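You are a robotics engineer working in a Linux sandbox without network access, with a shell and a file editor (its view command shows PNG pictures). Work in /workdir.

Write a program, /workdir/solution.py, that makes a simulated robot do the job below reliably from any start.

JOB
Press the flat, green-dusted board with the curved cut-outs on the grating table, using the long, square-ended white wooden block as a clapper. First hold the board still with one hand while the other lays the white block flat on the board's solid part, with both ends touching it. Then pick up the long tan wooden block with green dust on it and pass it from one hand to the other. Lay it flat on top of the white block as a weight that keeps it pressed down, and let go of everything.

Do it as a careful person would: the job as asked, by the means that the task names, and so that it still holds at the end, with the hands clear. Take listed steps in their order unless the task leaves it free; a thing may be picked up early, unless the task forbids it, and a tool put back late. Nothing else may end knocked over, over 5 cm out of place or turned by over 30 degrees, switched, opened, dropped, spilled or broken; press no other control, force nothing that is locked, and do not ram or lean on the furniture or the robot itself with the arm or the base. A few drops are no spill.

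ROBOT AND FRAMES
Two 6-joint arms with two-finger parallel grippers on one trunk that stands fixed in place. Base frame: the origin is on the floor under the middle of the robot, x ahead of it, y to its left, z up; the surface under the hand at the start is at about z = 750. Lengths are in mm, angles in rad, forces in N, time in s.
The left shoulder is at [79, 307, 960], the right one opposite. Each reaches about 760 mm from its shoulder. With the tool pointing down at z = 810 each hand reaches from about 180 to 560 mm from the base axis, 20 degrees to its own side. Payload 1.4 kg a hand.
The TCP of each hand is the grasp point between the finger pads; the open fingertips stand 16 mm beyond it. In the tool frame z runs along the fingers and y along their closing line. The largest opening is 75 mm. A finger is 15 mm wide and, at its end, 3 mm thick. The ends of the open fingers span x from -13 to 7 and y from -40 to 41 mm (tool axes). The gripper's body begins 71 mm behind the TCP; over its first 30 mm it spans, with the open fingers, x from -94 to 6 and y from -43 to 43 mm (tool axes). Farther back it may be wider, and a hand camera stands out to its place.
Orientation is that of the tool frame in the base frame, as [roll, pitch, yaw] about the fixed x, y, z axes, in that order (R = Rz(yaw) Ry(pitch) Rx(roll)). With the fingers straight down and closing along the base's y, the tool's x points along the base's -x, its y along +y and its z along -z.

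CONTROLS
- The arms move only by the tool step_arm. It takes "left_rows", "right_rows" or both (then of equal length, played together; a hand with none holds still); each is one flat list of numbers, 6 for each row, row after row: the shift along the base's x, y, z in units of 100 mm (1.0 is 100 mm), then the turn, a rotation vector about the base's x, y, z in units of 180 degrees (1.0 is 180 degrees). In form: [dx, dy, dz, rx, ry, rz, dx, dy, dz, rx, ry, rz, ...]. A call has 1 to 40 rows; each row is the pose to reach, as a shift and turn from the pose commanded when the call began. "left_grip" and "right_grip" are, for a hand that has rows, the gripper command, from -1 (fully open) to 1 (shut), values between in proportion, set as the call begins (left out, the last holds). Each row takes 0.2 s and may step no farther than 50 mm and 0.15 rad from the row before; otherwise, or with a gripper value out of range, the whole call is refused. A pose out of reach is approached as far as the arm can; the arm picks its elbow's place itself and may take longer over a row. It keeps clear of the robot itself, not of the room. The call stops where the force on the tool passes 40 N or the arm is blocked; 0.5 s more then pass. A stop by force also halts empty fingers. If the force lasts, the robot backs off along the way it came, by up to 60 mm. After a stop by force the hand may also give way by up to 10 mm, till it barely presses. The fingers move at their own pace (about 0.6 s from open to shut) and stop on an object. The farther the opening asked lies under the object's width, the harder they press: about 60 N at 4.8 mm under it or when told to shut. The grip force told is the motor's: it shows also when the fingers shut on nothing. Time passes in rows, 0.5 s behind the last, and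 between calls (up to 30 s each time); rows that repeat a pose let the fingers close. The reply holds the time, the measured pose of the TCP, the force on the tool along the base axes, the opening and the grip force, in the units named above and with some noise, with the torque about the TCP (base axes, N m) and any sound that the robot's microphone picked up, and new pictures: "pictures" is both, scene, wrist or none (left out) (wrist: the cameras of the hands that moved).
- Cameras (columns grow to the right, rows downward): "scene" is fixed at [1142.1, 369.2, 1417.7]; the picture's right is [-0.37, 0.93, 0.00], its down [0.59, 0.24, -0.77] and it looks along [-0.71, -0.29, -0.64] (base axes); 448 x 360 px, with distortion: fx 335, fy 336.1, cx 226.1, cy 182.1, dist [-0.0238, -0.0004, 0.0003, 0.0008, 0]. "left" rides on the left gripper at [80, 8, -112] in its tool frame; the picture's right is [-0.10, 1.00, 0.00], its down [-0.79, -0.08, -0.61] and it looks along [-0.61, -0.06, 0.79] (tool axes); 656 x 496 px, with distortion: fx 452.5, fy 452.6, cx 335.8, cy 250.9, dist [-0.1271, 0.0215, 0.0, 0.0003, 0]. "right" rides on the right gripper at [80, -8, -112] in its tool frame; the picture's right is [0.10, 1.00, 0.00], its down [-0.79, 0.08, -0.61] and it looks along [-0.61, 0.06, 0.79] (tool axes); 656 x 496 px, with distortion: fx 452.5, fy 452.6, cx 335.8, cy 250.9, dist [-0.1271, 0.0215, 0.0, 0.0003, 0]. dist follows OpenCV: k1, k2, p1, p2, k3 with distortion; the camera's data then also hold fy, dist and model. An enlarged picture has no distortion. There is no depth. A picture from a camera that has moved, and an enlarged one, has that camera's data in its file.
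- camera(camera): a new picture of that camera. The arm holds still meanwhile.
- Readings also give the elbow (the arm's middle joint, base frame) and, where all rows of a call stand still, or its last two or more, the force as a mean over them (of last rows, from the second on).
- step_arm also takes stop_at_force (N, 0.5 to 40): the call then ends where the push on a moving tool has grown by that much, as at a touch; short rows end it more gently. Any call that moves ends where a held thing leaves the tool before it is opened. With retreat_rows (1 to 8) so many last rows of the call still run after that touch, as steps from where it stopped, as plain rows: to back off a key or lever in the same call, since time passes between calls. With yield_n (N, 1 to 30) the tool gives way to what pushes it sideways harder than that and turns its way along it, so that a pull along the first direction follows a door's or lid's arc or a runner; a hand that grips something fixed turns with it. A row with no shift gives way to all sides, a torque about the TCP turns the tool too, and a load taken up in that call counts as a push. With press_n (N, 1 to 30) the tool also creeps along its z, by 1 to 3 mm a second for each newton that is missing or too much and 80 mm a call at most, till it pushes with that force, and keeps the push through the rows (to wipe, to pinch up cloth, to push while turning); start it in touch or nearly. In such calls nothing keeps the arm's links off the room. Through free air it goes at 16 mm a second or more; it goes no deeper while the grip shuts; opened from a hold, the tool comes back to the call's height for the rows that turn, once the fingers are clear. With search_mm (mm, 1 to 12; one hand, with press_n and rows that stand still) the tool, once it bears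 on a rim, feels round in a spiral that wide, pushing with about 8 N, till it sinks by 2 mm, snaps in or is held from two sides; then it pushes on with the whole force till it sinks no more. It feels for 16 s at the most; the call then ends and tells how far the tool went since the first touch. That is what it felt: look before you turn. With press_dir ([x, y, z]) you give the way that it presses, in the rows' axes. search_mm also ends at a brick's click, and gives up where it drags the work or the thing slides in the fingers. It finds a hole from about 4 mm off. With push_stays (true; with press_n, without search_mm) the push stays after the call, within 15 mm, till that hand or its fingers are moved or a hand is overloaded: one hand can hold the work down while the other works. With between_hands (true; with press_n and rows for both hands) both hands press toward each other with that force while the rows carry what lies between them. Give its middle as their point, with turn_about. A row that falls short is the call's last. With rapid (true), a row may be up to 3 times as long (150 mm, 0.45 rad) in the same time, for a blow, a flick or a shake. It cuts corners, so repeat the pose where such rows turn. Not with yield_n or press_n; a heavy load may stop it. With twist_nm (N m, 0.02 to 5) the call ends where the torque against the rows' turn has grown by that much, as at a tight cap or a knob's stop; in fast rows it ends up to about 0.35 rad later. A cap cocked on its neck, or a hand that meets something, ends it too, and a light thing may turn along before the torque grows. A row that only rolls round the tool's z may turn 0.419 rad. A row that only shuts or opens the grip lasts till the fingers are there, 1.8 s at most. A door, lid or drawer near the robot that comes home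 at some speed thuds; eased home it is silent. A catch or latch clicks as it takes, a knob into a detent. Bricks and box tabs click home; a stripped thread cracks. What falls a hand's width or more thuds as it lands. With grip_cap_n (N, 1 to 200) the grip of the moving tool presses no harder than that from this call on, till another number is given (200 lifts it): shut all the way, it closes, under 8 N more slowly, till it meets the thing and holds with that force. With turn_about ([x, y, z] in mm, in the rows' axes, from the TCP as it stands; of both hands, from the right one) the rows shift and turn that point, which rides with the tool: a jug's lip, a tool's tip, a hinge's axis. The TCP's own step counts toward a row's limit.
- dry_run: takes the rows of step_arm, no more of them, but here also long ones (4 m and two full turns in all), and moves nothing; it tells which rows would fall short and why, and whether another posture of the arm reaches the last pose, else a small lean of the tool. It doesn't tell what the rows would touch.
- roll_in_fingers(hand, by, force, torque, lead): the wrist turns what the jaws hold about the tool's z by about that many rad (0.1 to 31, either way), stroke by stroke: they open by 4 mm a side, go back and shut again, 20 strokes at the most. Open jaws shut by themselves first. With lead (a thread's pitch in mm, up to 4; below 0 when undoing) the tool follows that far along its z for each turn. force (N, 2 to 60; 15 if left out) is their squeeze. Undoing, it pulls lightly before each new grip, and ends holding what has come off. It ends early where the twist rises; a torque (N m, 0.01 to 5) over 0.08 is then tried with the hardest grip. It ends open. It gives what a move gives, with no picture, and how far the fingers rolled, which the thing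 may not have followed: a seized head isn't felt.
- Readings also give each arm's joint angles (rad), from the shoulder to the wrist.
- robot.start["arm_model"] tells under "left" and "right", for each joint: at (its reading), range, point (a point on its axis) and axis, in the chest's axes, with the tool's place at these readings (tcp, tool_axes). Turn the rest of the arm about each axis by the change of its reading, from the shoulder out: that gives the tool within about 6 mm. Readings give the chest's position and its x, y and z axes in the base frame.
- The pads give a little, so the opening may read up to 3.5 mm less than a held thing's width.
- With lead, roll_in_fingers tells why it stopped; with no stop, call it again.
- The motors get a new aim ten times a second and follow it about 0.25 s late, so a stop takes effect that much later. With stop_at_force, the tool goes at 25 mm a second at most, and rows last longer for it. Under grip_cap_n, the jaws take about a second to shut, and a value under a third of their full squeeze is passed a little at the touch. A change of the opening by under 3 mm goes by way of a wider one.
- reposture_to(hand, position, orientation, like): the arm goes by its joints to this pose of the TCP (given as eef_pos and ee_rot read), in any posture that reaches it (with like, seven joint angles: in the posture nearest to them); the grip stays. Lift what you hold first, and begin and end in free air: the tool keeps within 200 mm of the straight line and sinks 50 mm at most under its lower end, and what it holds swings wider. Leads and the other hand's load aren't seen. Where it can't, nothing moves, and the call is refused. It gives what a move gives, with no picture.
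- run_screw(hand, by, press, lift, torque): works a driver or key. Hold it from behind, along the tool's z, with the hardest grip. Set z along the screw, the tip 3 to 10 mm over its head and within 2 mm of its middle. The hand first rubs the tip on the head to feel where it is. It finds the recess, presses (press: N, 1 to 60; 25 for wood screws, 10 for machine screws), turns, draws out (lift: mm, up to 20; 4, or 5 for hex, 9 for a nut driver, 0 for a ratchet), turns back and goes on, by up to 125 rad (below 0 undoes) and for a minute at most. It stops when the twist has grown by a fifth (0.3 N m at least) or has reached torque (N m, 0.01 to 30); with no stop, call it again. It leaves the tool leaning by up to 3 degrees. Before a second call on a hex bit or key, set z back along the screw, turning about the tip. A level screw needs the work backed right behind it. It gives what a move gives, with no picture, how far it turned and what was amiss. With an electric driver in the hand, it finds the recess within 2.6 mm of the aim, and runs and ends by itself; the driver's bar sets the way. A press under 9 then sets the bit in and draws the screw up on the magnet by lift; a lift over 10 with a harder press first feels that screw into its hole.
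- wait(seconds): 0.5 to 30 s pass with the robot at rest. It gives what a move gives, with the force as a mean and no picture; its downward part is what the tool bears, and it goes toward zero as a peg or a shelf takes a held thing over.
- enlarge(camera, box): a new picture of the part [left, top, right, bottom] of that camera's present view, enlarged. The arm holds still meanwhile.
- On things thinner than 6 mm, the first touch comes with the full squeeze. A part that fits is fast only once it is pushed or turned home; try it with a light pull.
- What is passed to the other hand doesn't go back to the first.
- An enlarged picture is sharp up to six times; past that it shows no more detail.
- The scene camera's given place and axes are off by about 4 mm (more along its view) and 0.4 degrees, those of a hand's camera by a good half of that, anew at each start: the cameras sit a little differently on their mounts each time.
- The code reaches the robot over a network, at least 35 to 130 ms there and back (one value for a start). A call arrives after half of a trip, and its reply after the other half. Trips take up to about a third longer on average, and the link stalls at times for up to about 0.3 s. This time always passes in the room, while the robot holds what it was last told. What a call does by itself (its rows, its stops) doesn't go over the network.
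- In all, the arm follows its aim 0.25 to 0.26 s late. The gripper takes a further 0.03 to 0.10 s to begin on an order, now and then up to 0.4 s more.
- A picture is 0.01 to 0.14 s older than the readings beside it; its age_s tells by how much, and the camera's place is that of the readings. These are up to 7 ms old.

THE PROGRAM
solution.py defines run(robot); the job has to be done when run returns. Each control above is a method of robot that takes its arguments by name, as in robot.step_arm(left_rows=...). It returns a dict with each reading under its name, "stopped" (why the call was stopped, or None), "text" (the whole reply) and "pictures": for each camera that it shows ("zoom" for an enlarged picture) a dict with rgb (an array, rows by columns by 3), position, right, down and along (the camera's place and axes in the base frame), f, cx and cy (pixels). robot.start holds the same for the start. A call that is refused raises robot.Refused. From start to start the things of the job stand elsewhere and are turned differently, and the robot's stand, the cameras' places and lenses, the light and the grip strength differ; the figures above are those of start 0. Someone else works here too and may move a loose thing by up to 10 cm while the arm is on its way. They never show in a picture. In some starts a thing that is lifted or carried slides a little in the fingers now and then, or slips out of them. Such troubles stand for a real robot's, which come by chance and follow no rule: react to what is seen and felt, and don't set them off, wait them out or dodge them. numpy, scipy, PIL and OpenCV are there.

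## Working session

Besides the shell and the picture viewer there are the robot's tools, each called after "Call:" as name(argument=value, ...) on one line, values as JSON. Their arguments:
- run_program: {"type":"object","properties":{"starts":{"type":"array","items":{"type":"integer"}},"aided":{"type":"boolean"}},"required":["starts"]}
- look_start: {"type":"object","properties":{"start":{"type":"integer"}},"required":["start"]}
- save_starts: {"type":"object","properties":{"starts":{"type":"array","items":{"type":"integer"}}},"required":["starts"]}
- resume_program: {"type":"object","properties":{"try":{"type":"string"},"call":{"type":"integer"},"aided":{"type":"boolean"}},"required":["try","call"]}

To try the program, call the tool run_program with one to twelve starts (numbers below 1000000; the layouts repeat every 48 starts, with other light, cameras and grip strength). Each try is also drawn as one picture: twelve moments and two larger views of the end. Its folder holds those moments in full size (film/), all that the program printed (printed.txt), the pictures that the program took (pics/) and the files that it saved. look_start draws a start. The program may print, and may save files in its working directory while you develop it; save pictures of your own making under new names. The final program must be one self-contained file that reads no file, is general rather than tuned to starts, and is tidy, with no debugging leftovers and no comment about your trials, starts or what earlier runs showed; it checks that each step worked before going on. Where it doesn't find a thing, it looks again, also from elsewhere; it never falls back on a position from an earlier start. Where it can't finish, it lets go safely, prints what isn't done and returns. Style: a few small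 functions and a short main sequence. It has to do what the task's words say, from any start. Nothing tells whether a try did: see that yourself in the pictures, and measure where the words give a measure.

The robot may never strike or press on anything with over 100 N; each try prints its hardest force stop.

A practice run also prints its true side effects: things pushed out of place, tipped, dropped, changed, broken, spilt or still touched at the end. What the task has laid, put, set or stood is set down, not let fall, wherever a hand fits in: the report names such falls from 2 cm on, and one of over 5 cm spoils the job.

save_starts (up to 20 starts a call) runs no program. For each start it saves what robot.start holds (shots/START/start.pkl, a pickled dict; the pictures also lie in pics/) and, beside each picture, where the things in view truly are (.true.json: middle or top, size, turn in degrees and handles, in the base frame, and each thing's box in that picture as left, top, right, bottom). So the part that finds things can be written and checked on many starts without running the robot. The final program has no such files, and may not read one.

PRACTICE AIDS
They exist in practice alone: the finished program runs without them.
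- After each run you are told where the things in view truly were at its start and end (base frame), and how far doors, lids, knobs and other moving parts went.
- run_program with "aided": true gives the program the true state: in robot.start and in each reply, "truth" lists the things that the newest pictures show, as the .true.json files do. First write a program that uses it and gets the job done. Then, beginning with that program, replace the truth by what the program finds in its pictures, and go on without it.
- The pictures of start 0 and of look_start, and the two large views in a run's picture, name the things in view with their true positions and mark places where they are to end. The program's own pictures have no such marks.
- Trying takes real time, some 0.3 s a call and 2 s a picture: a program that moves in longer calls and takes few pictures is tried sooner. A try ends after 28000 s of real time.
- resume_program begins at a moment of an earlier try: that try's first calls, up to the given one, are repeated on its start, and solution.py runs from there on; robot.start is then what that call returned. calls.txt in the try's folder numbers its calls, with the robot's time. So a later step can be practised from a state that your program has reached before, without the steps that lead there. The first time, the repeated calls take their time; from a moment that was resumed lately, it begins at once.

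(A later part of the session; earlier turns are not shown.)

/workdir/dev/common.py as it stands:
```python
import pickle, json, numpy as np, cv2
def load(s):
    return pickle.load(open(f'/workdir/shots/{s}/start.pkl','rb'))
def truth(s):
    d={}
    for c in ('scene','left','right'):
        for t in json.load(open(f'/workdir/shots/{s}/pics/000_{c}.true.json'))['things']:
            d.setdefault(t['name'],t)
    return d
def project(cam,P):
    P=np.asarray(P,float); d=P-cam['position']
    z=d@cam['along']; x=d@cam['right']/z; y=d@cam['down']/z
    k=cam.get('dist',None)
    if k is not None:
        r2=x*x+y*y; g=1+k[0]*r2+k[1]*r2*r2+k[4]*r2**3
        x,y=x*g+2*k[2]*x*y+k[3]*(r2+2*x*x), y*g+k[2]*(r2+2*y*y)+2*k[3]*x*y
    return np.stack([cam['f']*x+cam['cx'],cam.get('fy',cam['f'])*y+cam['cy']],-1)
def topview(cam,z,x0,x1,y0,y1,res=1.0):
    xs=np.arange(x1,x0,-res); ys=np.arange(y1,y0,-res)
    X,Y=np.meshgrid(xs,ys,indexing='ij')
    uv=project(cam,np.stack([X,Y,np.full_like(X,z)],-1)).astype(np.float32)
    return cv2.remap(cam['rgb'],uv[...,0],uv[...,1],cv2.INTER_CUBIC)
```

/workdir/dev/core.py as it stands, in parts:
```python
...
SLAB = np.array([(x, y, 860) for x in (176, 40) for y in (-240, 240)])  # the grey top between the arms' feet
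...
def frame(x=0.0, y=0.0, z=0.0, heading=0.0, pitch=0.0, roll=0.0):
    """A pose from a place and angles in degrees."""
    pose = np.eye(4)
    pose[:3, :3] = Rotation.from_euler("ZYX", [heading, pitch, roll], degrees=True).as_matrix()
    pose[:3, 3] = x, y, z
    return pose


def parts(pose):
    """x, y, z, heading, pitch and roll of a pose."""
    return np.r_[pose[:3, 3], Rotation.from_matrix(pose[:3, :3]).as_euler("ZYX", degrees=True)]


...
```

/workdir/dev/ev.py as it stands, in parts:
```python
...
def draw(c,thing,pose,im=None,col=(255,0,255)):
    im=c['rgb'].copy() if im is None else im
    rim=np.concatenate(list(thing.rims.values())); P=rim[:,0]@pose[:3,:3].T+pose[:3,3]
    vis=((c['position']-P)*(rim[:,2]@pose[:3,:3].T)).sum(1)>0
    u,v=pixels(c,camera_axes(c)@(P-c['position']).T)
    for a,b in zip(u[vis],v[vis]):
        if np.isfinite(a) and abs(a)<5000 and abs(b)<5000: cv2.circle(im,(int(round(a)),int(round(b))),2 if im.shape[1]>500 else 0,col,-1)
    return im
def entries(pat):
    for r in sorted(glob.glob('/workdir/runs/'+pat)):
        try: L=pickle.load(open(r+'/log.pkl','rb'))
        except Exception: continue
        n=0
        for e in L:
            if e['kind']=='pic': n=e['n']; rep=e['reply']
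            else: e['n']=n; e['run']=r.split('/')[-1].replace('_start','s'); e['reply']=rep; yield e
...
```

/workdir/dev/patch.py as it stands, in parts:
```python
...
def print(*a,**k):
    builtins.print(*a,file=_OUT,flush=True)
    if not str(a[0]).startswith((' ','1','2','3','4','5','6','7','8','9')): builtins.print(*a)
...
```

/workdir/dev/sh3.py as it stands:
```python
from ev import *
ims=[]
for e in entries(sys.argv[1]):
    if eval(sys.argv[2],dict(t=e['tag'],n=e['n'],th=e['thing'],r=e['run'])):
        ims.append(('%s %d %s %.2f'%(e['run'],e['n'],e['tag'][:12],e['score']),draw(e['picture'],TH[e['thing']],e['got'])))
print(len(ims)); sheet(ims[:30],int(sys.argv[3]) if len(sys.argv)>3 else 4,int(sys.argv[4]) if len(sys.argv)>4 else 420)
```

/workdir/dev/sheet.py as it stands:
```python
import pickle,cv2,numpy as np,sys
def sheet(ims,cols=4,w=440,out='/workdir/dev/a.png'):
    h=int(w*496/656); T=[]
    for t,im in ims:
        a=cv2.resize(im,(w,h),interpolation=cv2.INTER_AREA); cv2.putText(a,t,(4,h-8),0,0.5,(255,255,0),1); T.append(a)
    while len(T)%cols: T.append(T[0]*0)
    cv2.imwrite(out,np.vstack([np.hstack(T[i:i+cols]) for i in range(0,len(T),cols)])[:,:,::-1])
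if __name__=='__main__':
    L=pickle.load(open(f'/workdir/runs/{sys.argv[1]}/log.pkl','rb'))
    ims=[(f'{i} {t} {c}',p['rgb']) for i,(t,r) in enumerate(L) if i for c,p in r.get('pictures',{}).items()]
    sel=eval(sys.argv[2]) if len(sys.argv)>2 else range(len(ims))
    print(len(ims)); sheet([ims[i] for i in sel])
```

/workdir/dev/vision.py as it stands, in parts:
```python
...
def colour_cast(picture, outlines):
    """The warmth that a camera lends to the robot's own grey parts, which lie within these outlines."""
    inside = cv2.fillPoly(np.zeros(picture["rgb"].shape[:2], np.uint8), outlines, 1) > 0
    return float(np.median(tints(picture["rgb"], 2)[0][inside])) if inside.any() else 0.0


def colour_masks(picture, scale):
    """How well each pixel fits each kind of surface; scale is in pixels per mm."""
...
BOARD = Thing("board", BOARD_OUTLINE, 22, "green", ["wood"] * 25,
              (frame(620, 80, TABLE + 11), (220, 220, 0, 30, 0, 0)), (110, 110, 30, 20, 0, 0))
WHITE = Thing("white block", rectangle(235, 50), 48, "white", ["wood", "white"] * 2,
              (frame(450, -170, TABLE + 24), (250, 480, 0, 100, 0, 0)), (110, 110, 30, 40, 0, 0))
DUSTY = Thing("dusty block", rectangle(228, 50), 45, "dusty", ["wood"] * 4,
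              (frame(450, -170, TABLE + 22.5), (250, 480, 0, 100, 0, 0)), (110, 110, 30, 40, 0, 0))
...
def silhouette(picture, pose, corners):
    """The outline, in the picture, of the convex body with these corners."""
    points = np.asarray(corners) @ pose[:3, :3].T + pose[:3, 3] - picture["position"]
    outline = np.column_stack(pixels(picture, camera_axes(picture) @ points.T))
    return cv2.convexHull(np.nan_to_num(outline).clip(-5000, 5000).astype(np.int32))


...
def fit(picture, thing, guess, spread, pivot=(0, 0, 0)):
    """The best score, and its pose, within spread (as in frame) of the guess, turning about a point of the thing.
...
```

View /workdir/dev/a.png

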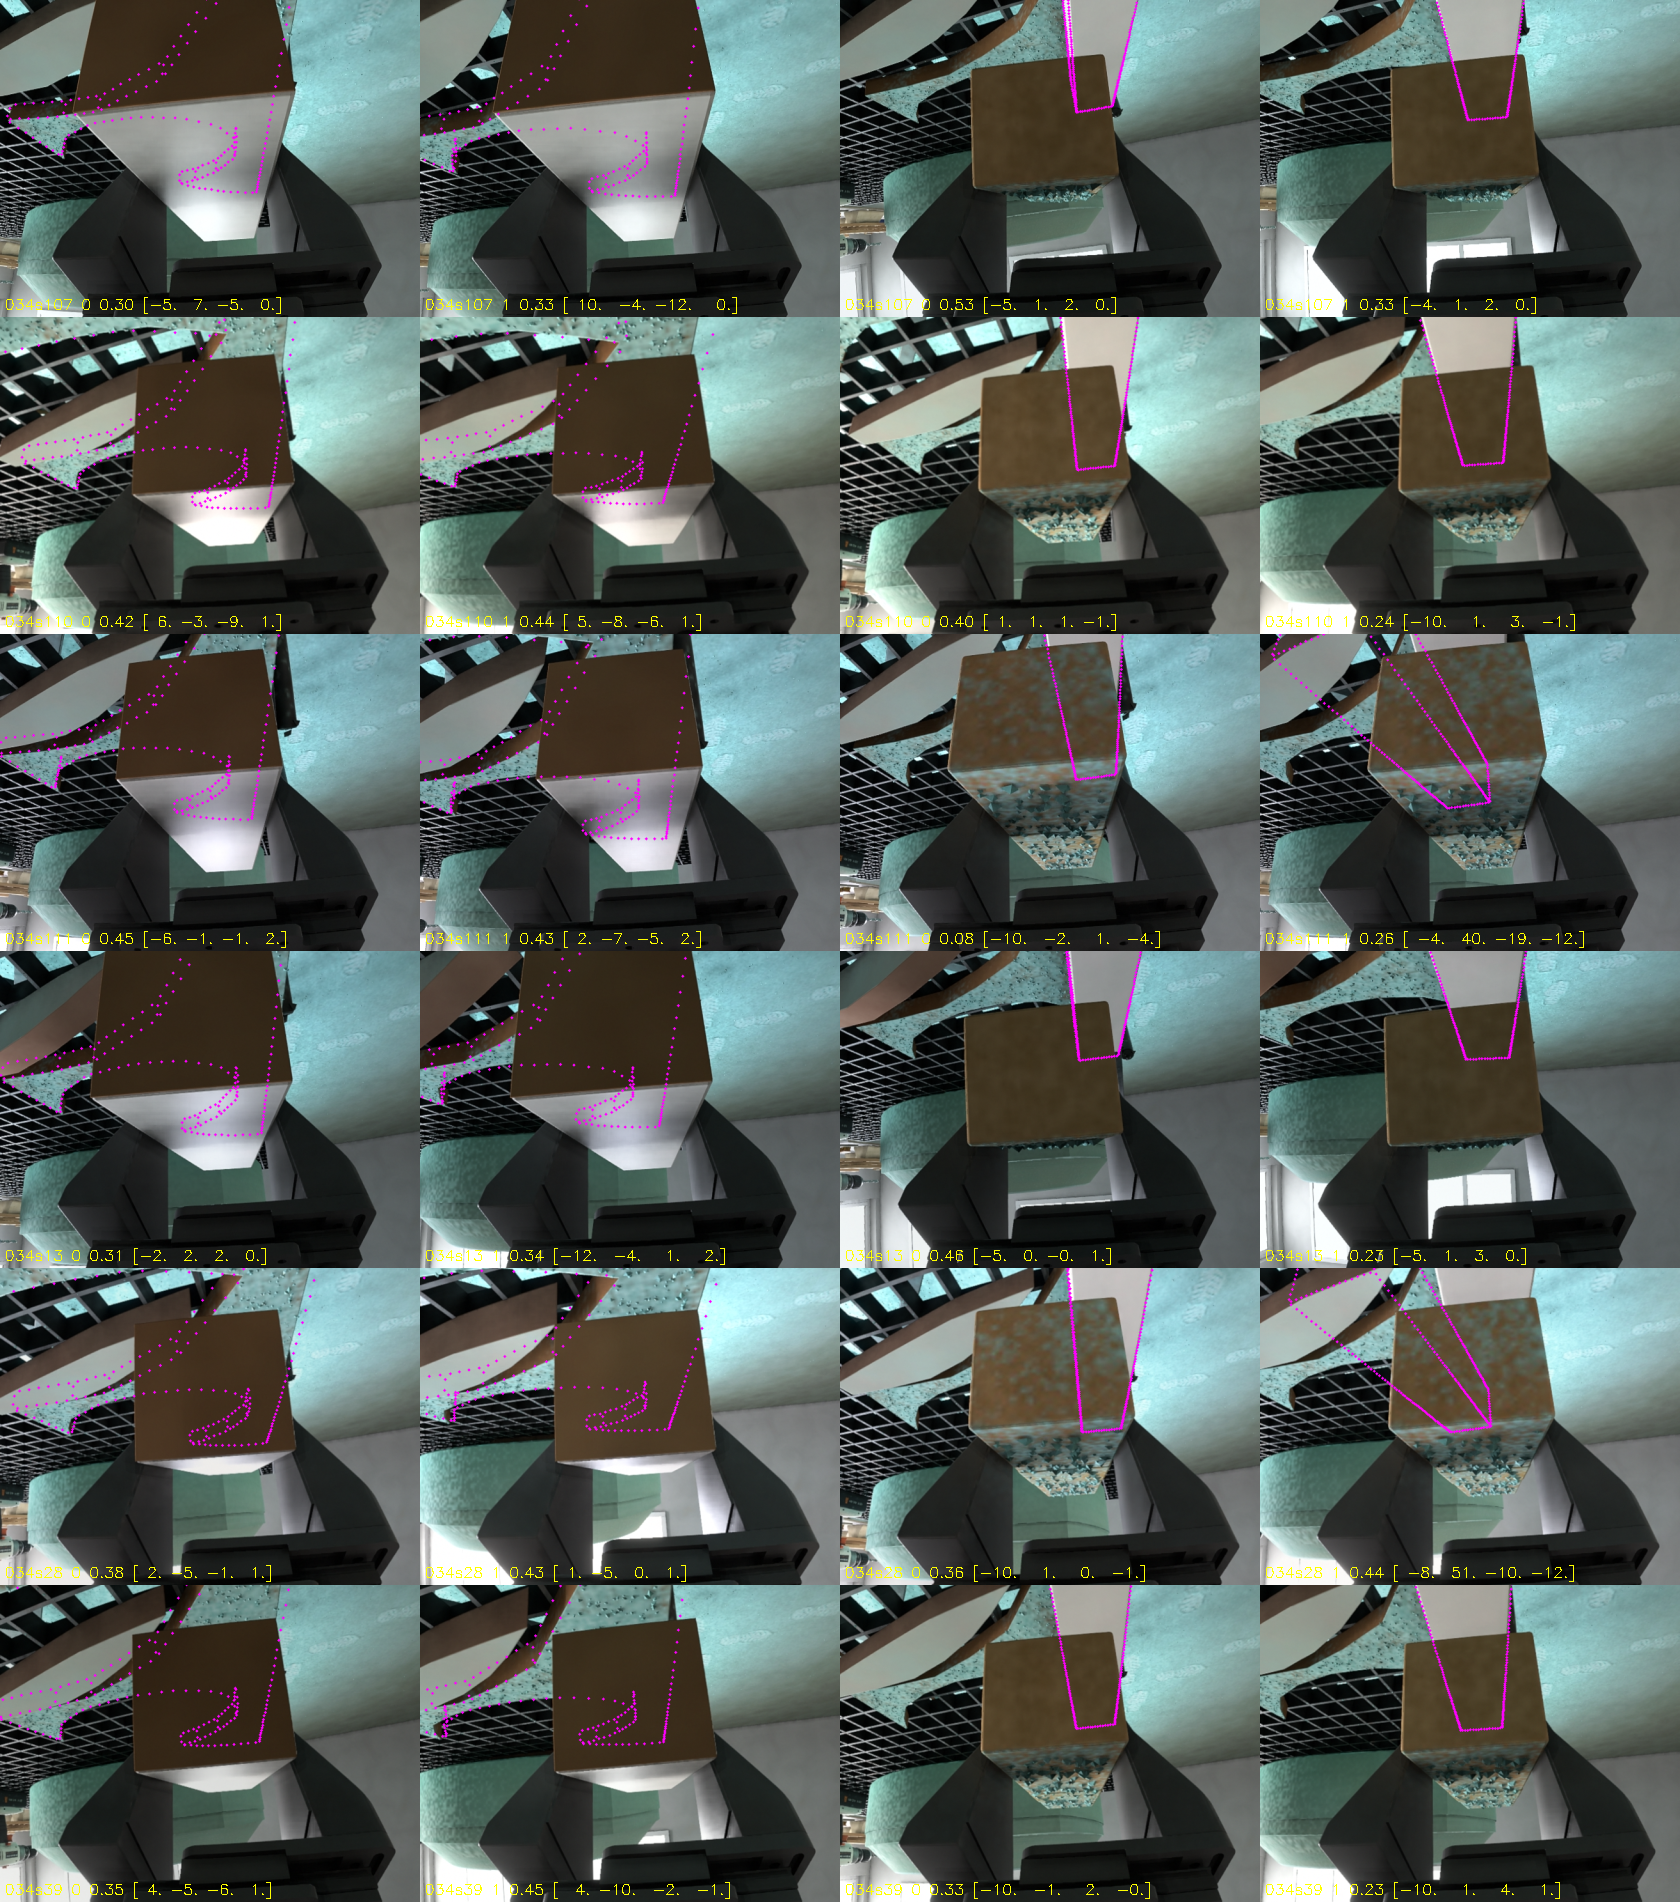

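```bash
cd /workdir/dev; grep -v "dry\|tilt \[" /workdir/runs/036_start507/trace.txt | sed -n 5,60p | grep -v "^ *[0-9]" | cut -c1-140; python3 sh3.py 036_start507 "n<95 and ('locate' in t or 'confirm' in t)" 4 400
```

```text
      fit locate board 0.15 [620.0 100.4 761.0 -0.8 0.0 0.0] err [0.0 -1.6 0.0 -0.8] tilt 0
Trouble: the board is not to be seen.
      fit locate board 0.83 [617.4 109.8 761.0 -1.5 0.0 0.0] err [-2.6 7.8 0.0 -1.5] tilt 0
      fit locate board 0.75 [617.3 108.2 761.0 -0.5 0.0 0.0] err [-2.7 6.2 0.0 -0.5] tilt 0
      fit locate board 0.50 [623.9 110.6 761.0 -1.3 0.0 0.0] err [3.9 8.6 0.0 -1.3] tilt 0
      fit locate board 0.73 [618.6 94.8 761.0 -0.9 0.0 0.0] err [-1.4 -7.2 0.0 -0.9] tilt 0
      fit locate white block 0.27 [535.5 -609.2 774.0 -72.8 0.0 0.0] err [161.5 -489.2 0.0 -72.8] tilt 0
white block right [ 518. -552.  778.  -73.  -28.   -0.]
      fit pick white block 0.32 [490.2 -526.4 783.9 -80.9 0.0 0.0] err [116.2 -406.4 9.9 -80.9] tilt 0
Trouble: the white block is not where it was expected.
white block right [ 481. -467.  788.  -81.  -28.    0.]
      fit pick white block 0.32 [403.5 -540.3 808.0 -85.9 0.0 0.0] err [29.5 -420.3 34.0 -85.9] tilt 0
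Trouble: the white block is not where it was expected.
white block right [ 399. -480.  812.  -86.  -28.    0.]
      fit pick white block 0.46 [381.4 -561.4 837.8 -85.9 0.0 0.0] err [7.4 -441.4 63.8 -85.9] tilt 0
      fit pick white block 0.43 [376.9 -561.8 841.4 -85.8 0.0 0.0] err [2.9 -441.8 67.4 -85.8] tilt 0
      fit pick white block 0.42 [372.6 -481.8 858.9 -85.8 0.0 0.0] err [-1.4 -361.8 84.9 -85.8] tilt 0
Trouble: the white block is not where it was expected.
white block right [ 368. -422.  863.  -86.  -28.    0.]
      fit pick white block 0.44 [365.5 -482.4 865.7 -85.8 0.0 0.0] err [-8.5 -362.4 91.7 -85.8] tilt 0
      fit pick white block 0.50 [324.7 -412.1 889.4 -88.5 0.0 0.0] err [-49.3 -292.1 115.4 -88.5] tilt 0
14
```

View /workdir/dev/a.png

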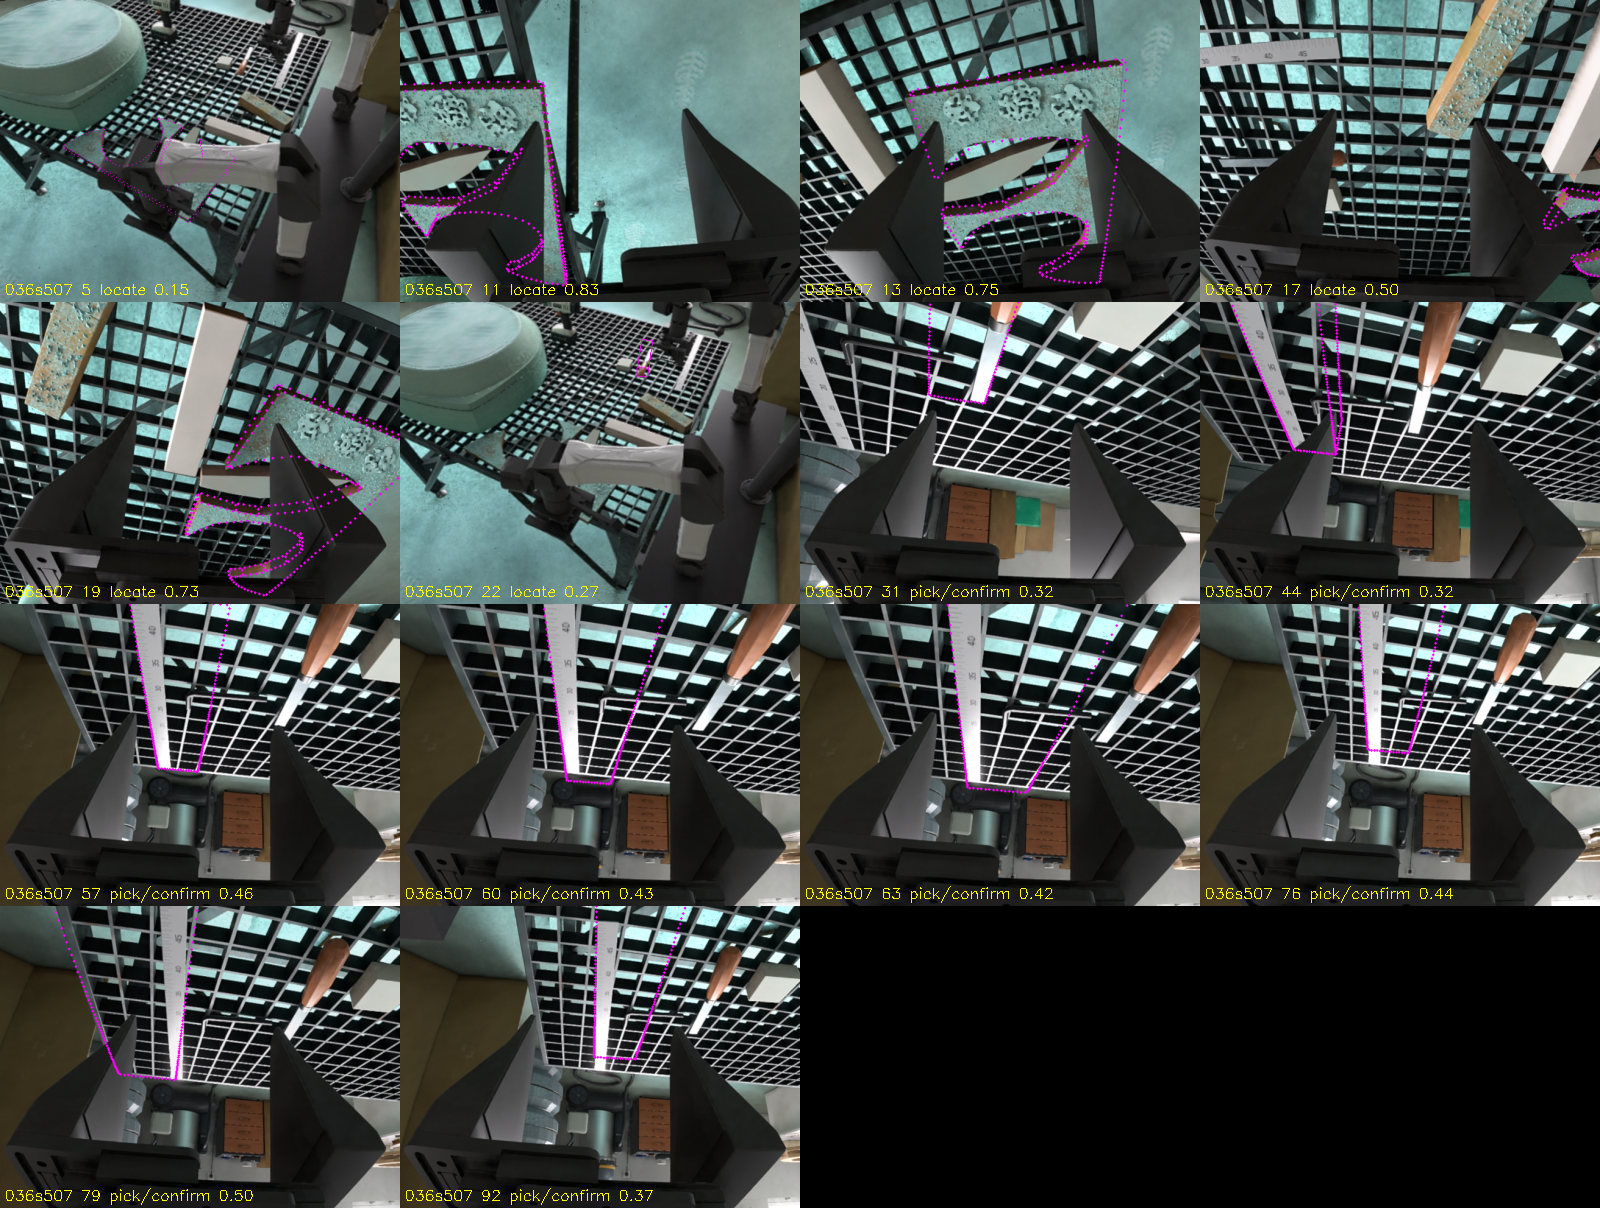

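```bash
cd /workdir/dev; cat > t_sc.py <<'E'
from ev import *
import collections
D=collections.defaultdict(list)
for pat in ('02[2-9]_*','03*'):
  for e in entries(pat):
    t=e['truth']
    if not t: continue
    p=parts(e['got']); bad=np.hypot(*(p[:2]-t['centre'][:2]))>40 or abs((p[3]-t['yaw']+90)%180-90)>10
    cam='hand' if e['picture']['rgb'].shape[1]==656 and 'hidden' in e['picture'] else 'scene'
    tag=e['tag'].split('/')[-1]
    D[tag,cam,e['thing'][:5],bad].append((round(float(e['score']),2),e['run'],e['n']))
for k in sorted(D):
    v=sorted(D[k]); s=np.array([x[0] for x in v])
    print(k,len(v),'p5 %.2f med %.2f'%(np.percentile(s,5),np.median(s)),v[-3:] if k[3] else v[:3])
E
python3 t_sc.py | cut -c1-220
cat > t_scene.py <<'E'
import os; os.environ['OMP_NUM_THREADS']=os.environ['OPENBLAS_NUM_THREADS']='1'
from ev import *
from common import load,truth
from multiprocessing import Pool
cv2.setNumThreads(1)
S=sorted(int(s) for s in os.listdir('/workdir/shots'))
if len(sys.argv)>1: S=[s for s in S if eval(sys.argv[1])]
def one(s):
    st=load(s); t=truth(s); c=st['pictures']['scene']; out=[]
    c=dict(c,cast=colour_cast(c,[silhouette(c,frame(),SLAB)]))
    for th,n in ((WHITE,'white wooden block'),(DUSTY,'dusty wooden block'),(BOARD,'routed offcut')):
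        sc,pose=fit(c,th,*th.area); p=parts(pose)
        e=p[:3]-t[n]['centre']; y=(p[3]-t[n]['yaw']+90)%180-90; bad=np.hypot(*e[:2])>36 or abs(y)>8
        out.append((sc,bad,np.r_[e[:2],y]))
    return out
R=Pool(2).map(one,S)
for k in (0,1,2):
    sc=sorted((round(float(r[k][0]),2),s) for s,r in zip(S,R) if not r[k][1]); E=np.array([r[k][2] for r in R if not r[k][1]])
    print('bad',[(s,round(float(r[k][0]),2),r[k][2].round().tolist()) for s,r in zip(S,R) if r[k][1]],'true',sc[:8],sc[len(sc)//2],E.std(0).round(1),abs(E).max(0).round(1))
E
time python3 t_scene.py
```

```text
('check_load', 'hand', 'dusty', np.False_) 410 p5 0.26 med 0.66 [(0.08, '028s110', 266), (0.08, '028s110', 274), (0.09, '028s110', 234)]
('check_load', 'hand', 'white', np.False_) 370 p5 0.77 med 0.87 [(0.23, '022s28', 263), (0.36, '024s23', 37), (0.48, '023s23', 73)]
('confirm', 'hand', 'board', np.False_) 159 p5 0.42 med 0.58 [(0.19, '023s23', 90), (0.36, '028s111', 59), (0.37, '036s505', 47)]
('confirm', 'hand', 'board', np.True_) 4 p5 0.26 med 0.34 [(0.33, '034s111', 72), (0.34, '028s111', 41), (0.35, '028s111', 77)]
('confirm', 'hand', 'dusty', np.False_) 217 p5 0.53 med 0.80 [(0.35, '028s110', 146), (0.4, '028s110', 143), (0.46, '028s110', 119)]
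('confirm', 'hand', 'dusty', np.True_) 3 p5 0.82 med 0.82 [(0.82, '028s107', 181), (0.82, '028s107', 359), (0.83, '028s107', 536)]
('confirm', 'hand', 'white', np.False_) 259 p5 0.62 med 0.98 [(0.4, '022s28', 261), (0.44, '022s23', 12), (0.47, '022s27', 12)]
('confirm', 'hand', 'white', np.True_) 18 p5 0.07 med 0.35 [(0.46, '036s507', 57), (0.5, '036s507', 79), (0.5, '036s507', 95)]
('lies_right', 'scene', 'dusty', np.False_) 97 p5 0.40 med 0.54 [(0.31, '022s25', 180), (0.32, '022s25', 177), (0.34, '023s25', 112)]
('lies_right', 'scene', 'white', np.False_) 108 p5 0.36 med 0.51 [(0.31, '028s111', 114), (0.31, '036s505', 70), (0.32, '036s505', 79)]
('locate', 'hand', 'board', np.False_) 8 p5 0.53 med 0.65 [(0.5, '036s507', 17), (0.59, '023s23', 97), (0.63, '023s23', 95)]
('locate', 'hand', 'dusty', np.False_) 6 p5 0.80 med 0.82 [(0.8, '028s107', 159), (0.8, '028s107', 336), (0.8, '028s107', 514)]
('locate', 'hand', 'dusty', np.True_) 6 p5 0.49 med 0.51 [(0.51, '028s107', 508), (0.51, '028s107', 510), (0.52, '028s107', 332)]
('locate', 'hand', 'white', np.False_) 9 p5 0.35 med 0.44 [(0.35, '022s28', 32), (0.36, '022s28', 146), (0.37, '022s28', 89)]
('locate', 'hand', 'white', np.True_) 19 p5 0.00 med 0.10 [(0.27, '022s28', 30), (0.37, '022s28', 36), (0.47, '022s28', 93)]
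('locate', 'scene', 'board', np.False_) 49 p5 0.26 med 0.50 [(0.15, '036s507', 5), (0.21, '036s505', 5), (0.23, '036s504', 5)]
('locate', 'scene', 'dusty', np.False_) 60 p5 0.49 med 0.59 [(0.36, '036s500', 79), (0.46, '036s509', 83), (0.47, '026s35', 74)]
('locate', 'scene', 'white', np.False_) 63 p5 0.36 med 0.46 [(0.3, '036s505', 6), (0.32, '036s111', 84), (0.34, '036s111', 63)]
('locate', 'scene', 'white', np.True_) 6 p5 0.27 med 0.27 [(0.27, '036s507', 22), (0.28, '036s505', 155), (0.28, '036s505', 221)]
('pass_over', 'hand', 'dusty', np.False_) 103 p5 0.18 med 0.77 [(-0.01, '028s110', 168), (-0.0, '028s110', 158), (0.0, '028s110', 198)]
('pass_over', 'hand', 'white', np.False_) 66 p5 0.81 med 0.88 [(0.74, '022s28', 271), (0.78, '022s27', 66), (0.78, '023s23', 79)]
('survey', 'scene', 'board', np.False_) 107 p5 0.44 med 0.57 [(0.21, '036s505', 42), (0.33, '036s504', 37), (0.4, '036s504', 23)]
('survey', 'scene', 'board', np.True_) 1 p5 0.33 med 0.33 [(0.33, '034s111', 76)]
('survey', 'scene', 'white', np.False_) 48 p5 0.31 med 0.58 [(0.18, '036s505', 140), (0.21, '036s505', 130), (0.23, '036s505', 120)]
('survey', 'scene', 'white', np.True_) 8 p5 0.09 med 0.19 [(0.19, '036s505', 189), (0.19, '036s505', 205), (0.19, '036s505', 222)]
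('take_aim', 'scene', 'dusty', np.False_) 92 p5 0.33 med 0.51 [(0.06, '036s505', 135), (0.09, '036s505', 125), (0.26, '023s25', 107)]
('take_aim', 'scene', 'white', np.False_) 98 p5 0.34 med 0.48 [(0.28, '036s505', 61), (0.31, '028s111', 106), (0.32, '028s111', 109)]
bad [(532, 0.3, [209.0, -395.0, 1.0]), (538, 0.34, [150.0, 209.0, -89.0])] true [(0.31, 507), (0.35, 8), (0.35, 511), (0.36, 505), (0.36, 536), (0.36, 549), (0.37, 11), (0.37, 44)] (0.45, 509) [7.3 7.1 0.8] [27.8 21.8  3.7]
bad [(558, 0.35, [350.0, 533.0, -72.0])] true [(0.3, 511), (0.37, 500), (0.38, 531), (0.4, 16), (0.42, 15), (0.44, 550), (0.45, 524), (0.46, 520)] (0.59, 537) [7.6 7.4 1. ] [22.1 23.3  3.1]
bad [] true [(0.2, 3), (0.22, 44), (0.23, 504), (0.23, 507), (0.25, 526), (0.26, 529), (0.26, 548), (0.27, 513)] (0.48, 18) [6.3 5.9 0.7] [20.9 29.6  4.4]
real	6m29.030s
user	11m41.745s
sys	0m23.423s
```

```bash
cd /workdir/dev; cat > t_sv.py <<'E'
from ev import *
from common import load,truth
ims=[]
for s,th in eval(sys.argv[1]):
    c=load(s)['pictures']['scene']; c=dict(c,cast=colour_cast(c,[silhouette(c,frame(),SLAB)]))
    sc,pose=fit(c,th,*th.area); m=colour_masks(c,c['f']/norm(th.area[0][:3,3]-c['position']))
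    t=truth(s)['white wooden block' if th is WHITE else 'dusty wooden block']
    sc2,p2=fit(c,th,frame(*t['centre'],t['yaw']),(40,40,0,6,0,0)); print(s,c['cast'],sc,sc2)
    ims.append(('%d %.2f'%(s,sc),draw(c,th,pose)))
    ims.append(('',(255*np.dstack([m['wood'],m['dusty'],m['white']])).astype(np.uint8)))
sheet(ims,4,448)
E
python3 t_sv.py "[(532,WHITE),(538,WHITE),(558,DUSTY),(511,DUSTY)]"
```

```text
532 0.08575010299682617 0.2990402821168229 0.28549453631523186
538 0.011107206344604492 0.3405250558258873 0.30954776911931486
558 -0.08147096633911133 0.35266673956582417 0.5520554587007824
511 -0.041382551193237305 0.30485836751747786 0.3031358437918926
```

View /workdir/dev/a.png

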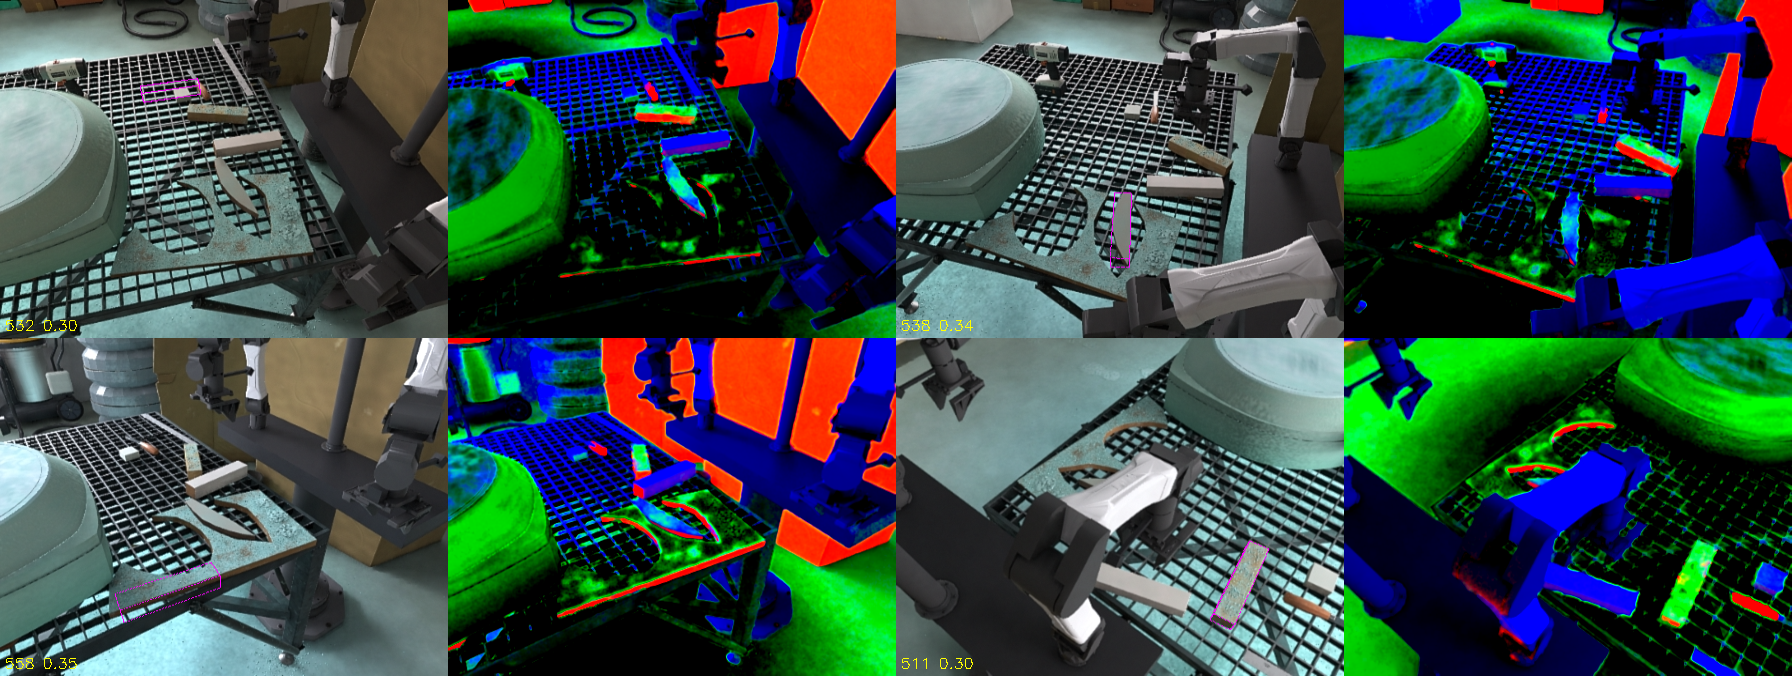

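```bash
cd /workdir/dev; cat > t_fa.py <<'E'
import os; os.environ['OMP_NUM_THREADS']=os.environ['OPENBLAS_NUM_THREADS']='1'
from ev import *
from multiprocessing import Pool
cv2.setNumThreads(1)
lows=[]; jobs=[]
for pat in ('034_*','035_*','036_*'):
  seen=set()
  for e in entries(pat):
    t=e['truth']; p=parts(e['got']); bad=np.hypot(*(p[:2]-t['centre'][:2]))>40 or abs((p[3]-t['yaw']+90)%180-90)>10
    if e['tag'].endswith('pick/confirm') and not bad: lows.append((round(float(e['score']),2),e['thing'][:5],e['run'],e['n']))
    if e['tag'].endswith('hold_board/confirm') and e['run'] not in seen: seen.add(e['run']); jobs.append(e)
print(sorted(lows)[:14],len(lows))
def one(e):
    b=e['got']; out=[]
    for th,g in ((WHITE,b@frame(-105,-60,13,90)),(DUSTY,b@frame(-200,0,11,90))):
        sc,pose=fit(e['picture'],th,g,th.leeway); out.append(('%s %.2f'%(e['run'],sc),draw(e['picture'],th,pose)))
    return out
R=Pool(2).map(one,jobs[:16])
print([r[0][0] for r in R]); print([r[1][0] for r in R])
sheet(sum(R[:6],[]),4,330)
E
python3 t_fa.py; python3 - <<'E'
import sys,os; sys.path.insert(0,'/workdir/dev')
from common import *
S=sorted(int(s) for s in os.listdir('/workdir/shots'))
for n in ('white wooden block','dusty wooden block','routed offcut'):
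    A=np.array([truth(s)[n]['centre'][:2]+[truth(s)[n]['yaw']] for s in S]); print(n,A.min(0),A.max(0))
print({k:v['centre'] for k,v in truth(558).items()})
E
```

```text
[(0.49, 'white', '034s111', 22), (0.51, 'white', '034s13', 20), (0.54, 'white', '034s13', 12), (0.55, 'white', '036s502', 19), (0.61, 'dusty', '034s13', 108), (0.69, 'dusty', '034s13', 110), (0.7, 'dusty', '036s502', 136), (0.7, 'white', '034s110', 22), (0.71, 'dusty', '036s504', 65), (0.73, 'dusty', '034s13', 112), (0.73, 'dusty', '036s501', 77), (0.74, 'dusty', '036s508', 90), (0.75, 'white', '034s111', 12), (0.76, 'dusty', '036s111', 154)] 158
['034s107 0.00', '034s110 0.00', '034s111 0.00', '034s13 -0.00', '034s28 0.24', '034s39 0.00', '036s111 0.00', '036s500 0.00', '036s501 0.05', '036s502 0.13', '036s503 0.00', '036s504 0.02', '036s505 0.05', '036s506 0.00', '036s507 0.00', '036s508 0.00']
['034s107 0.53', '034s110 0.50', '034s111 0.41', '034s13 0.28', '034s28 0.37', '034s39 0.46', '036s111 0.41', '036s500 0.57', '036s501 0.41', '036s502 0.41', '036s503 0.54', '036s504 0.04', '036s505 0.54', '036s506 0.54', '036s507 0.51', '036s508 0.35']
white wooden block [ 244. -298. -180.] [499. -23. 180.]
dusty wooden block [ 242. -478. -172.] [ 571. -197.  178.]
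routed offcut [ 503.    4. -180.] [737. 167. 180.]
{'routed offcut': [551.0, 102.0, 761.0], 'white wooden block': [342.0, -147.0, 774.0], 'dusty wooden block': [348.0, -316.0, 772.0], 'thin wooden sliver': [466.0, 47.0, 764.0]}
```

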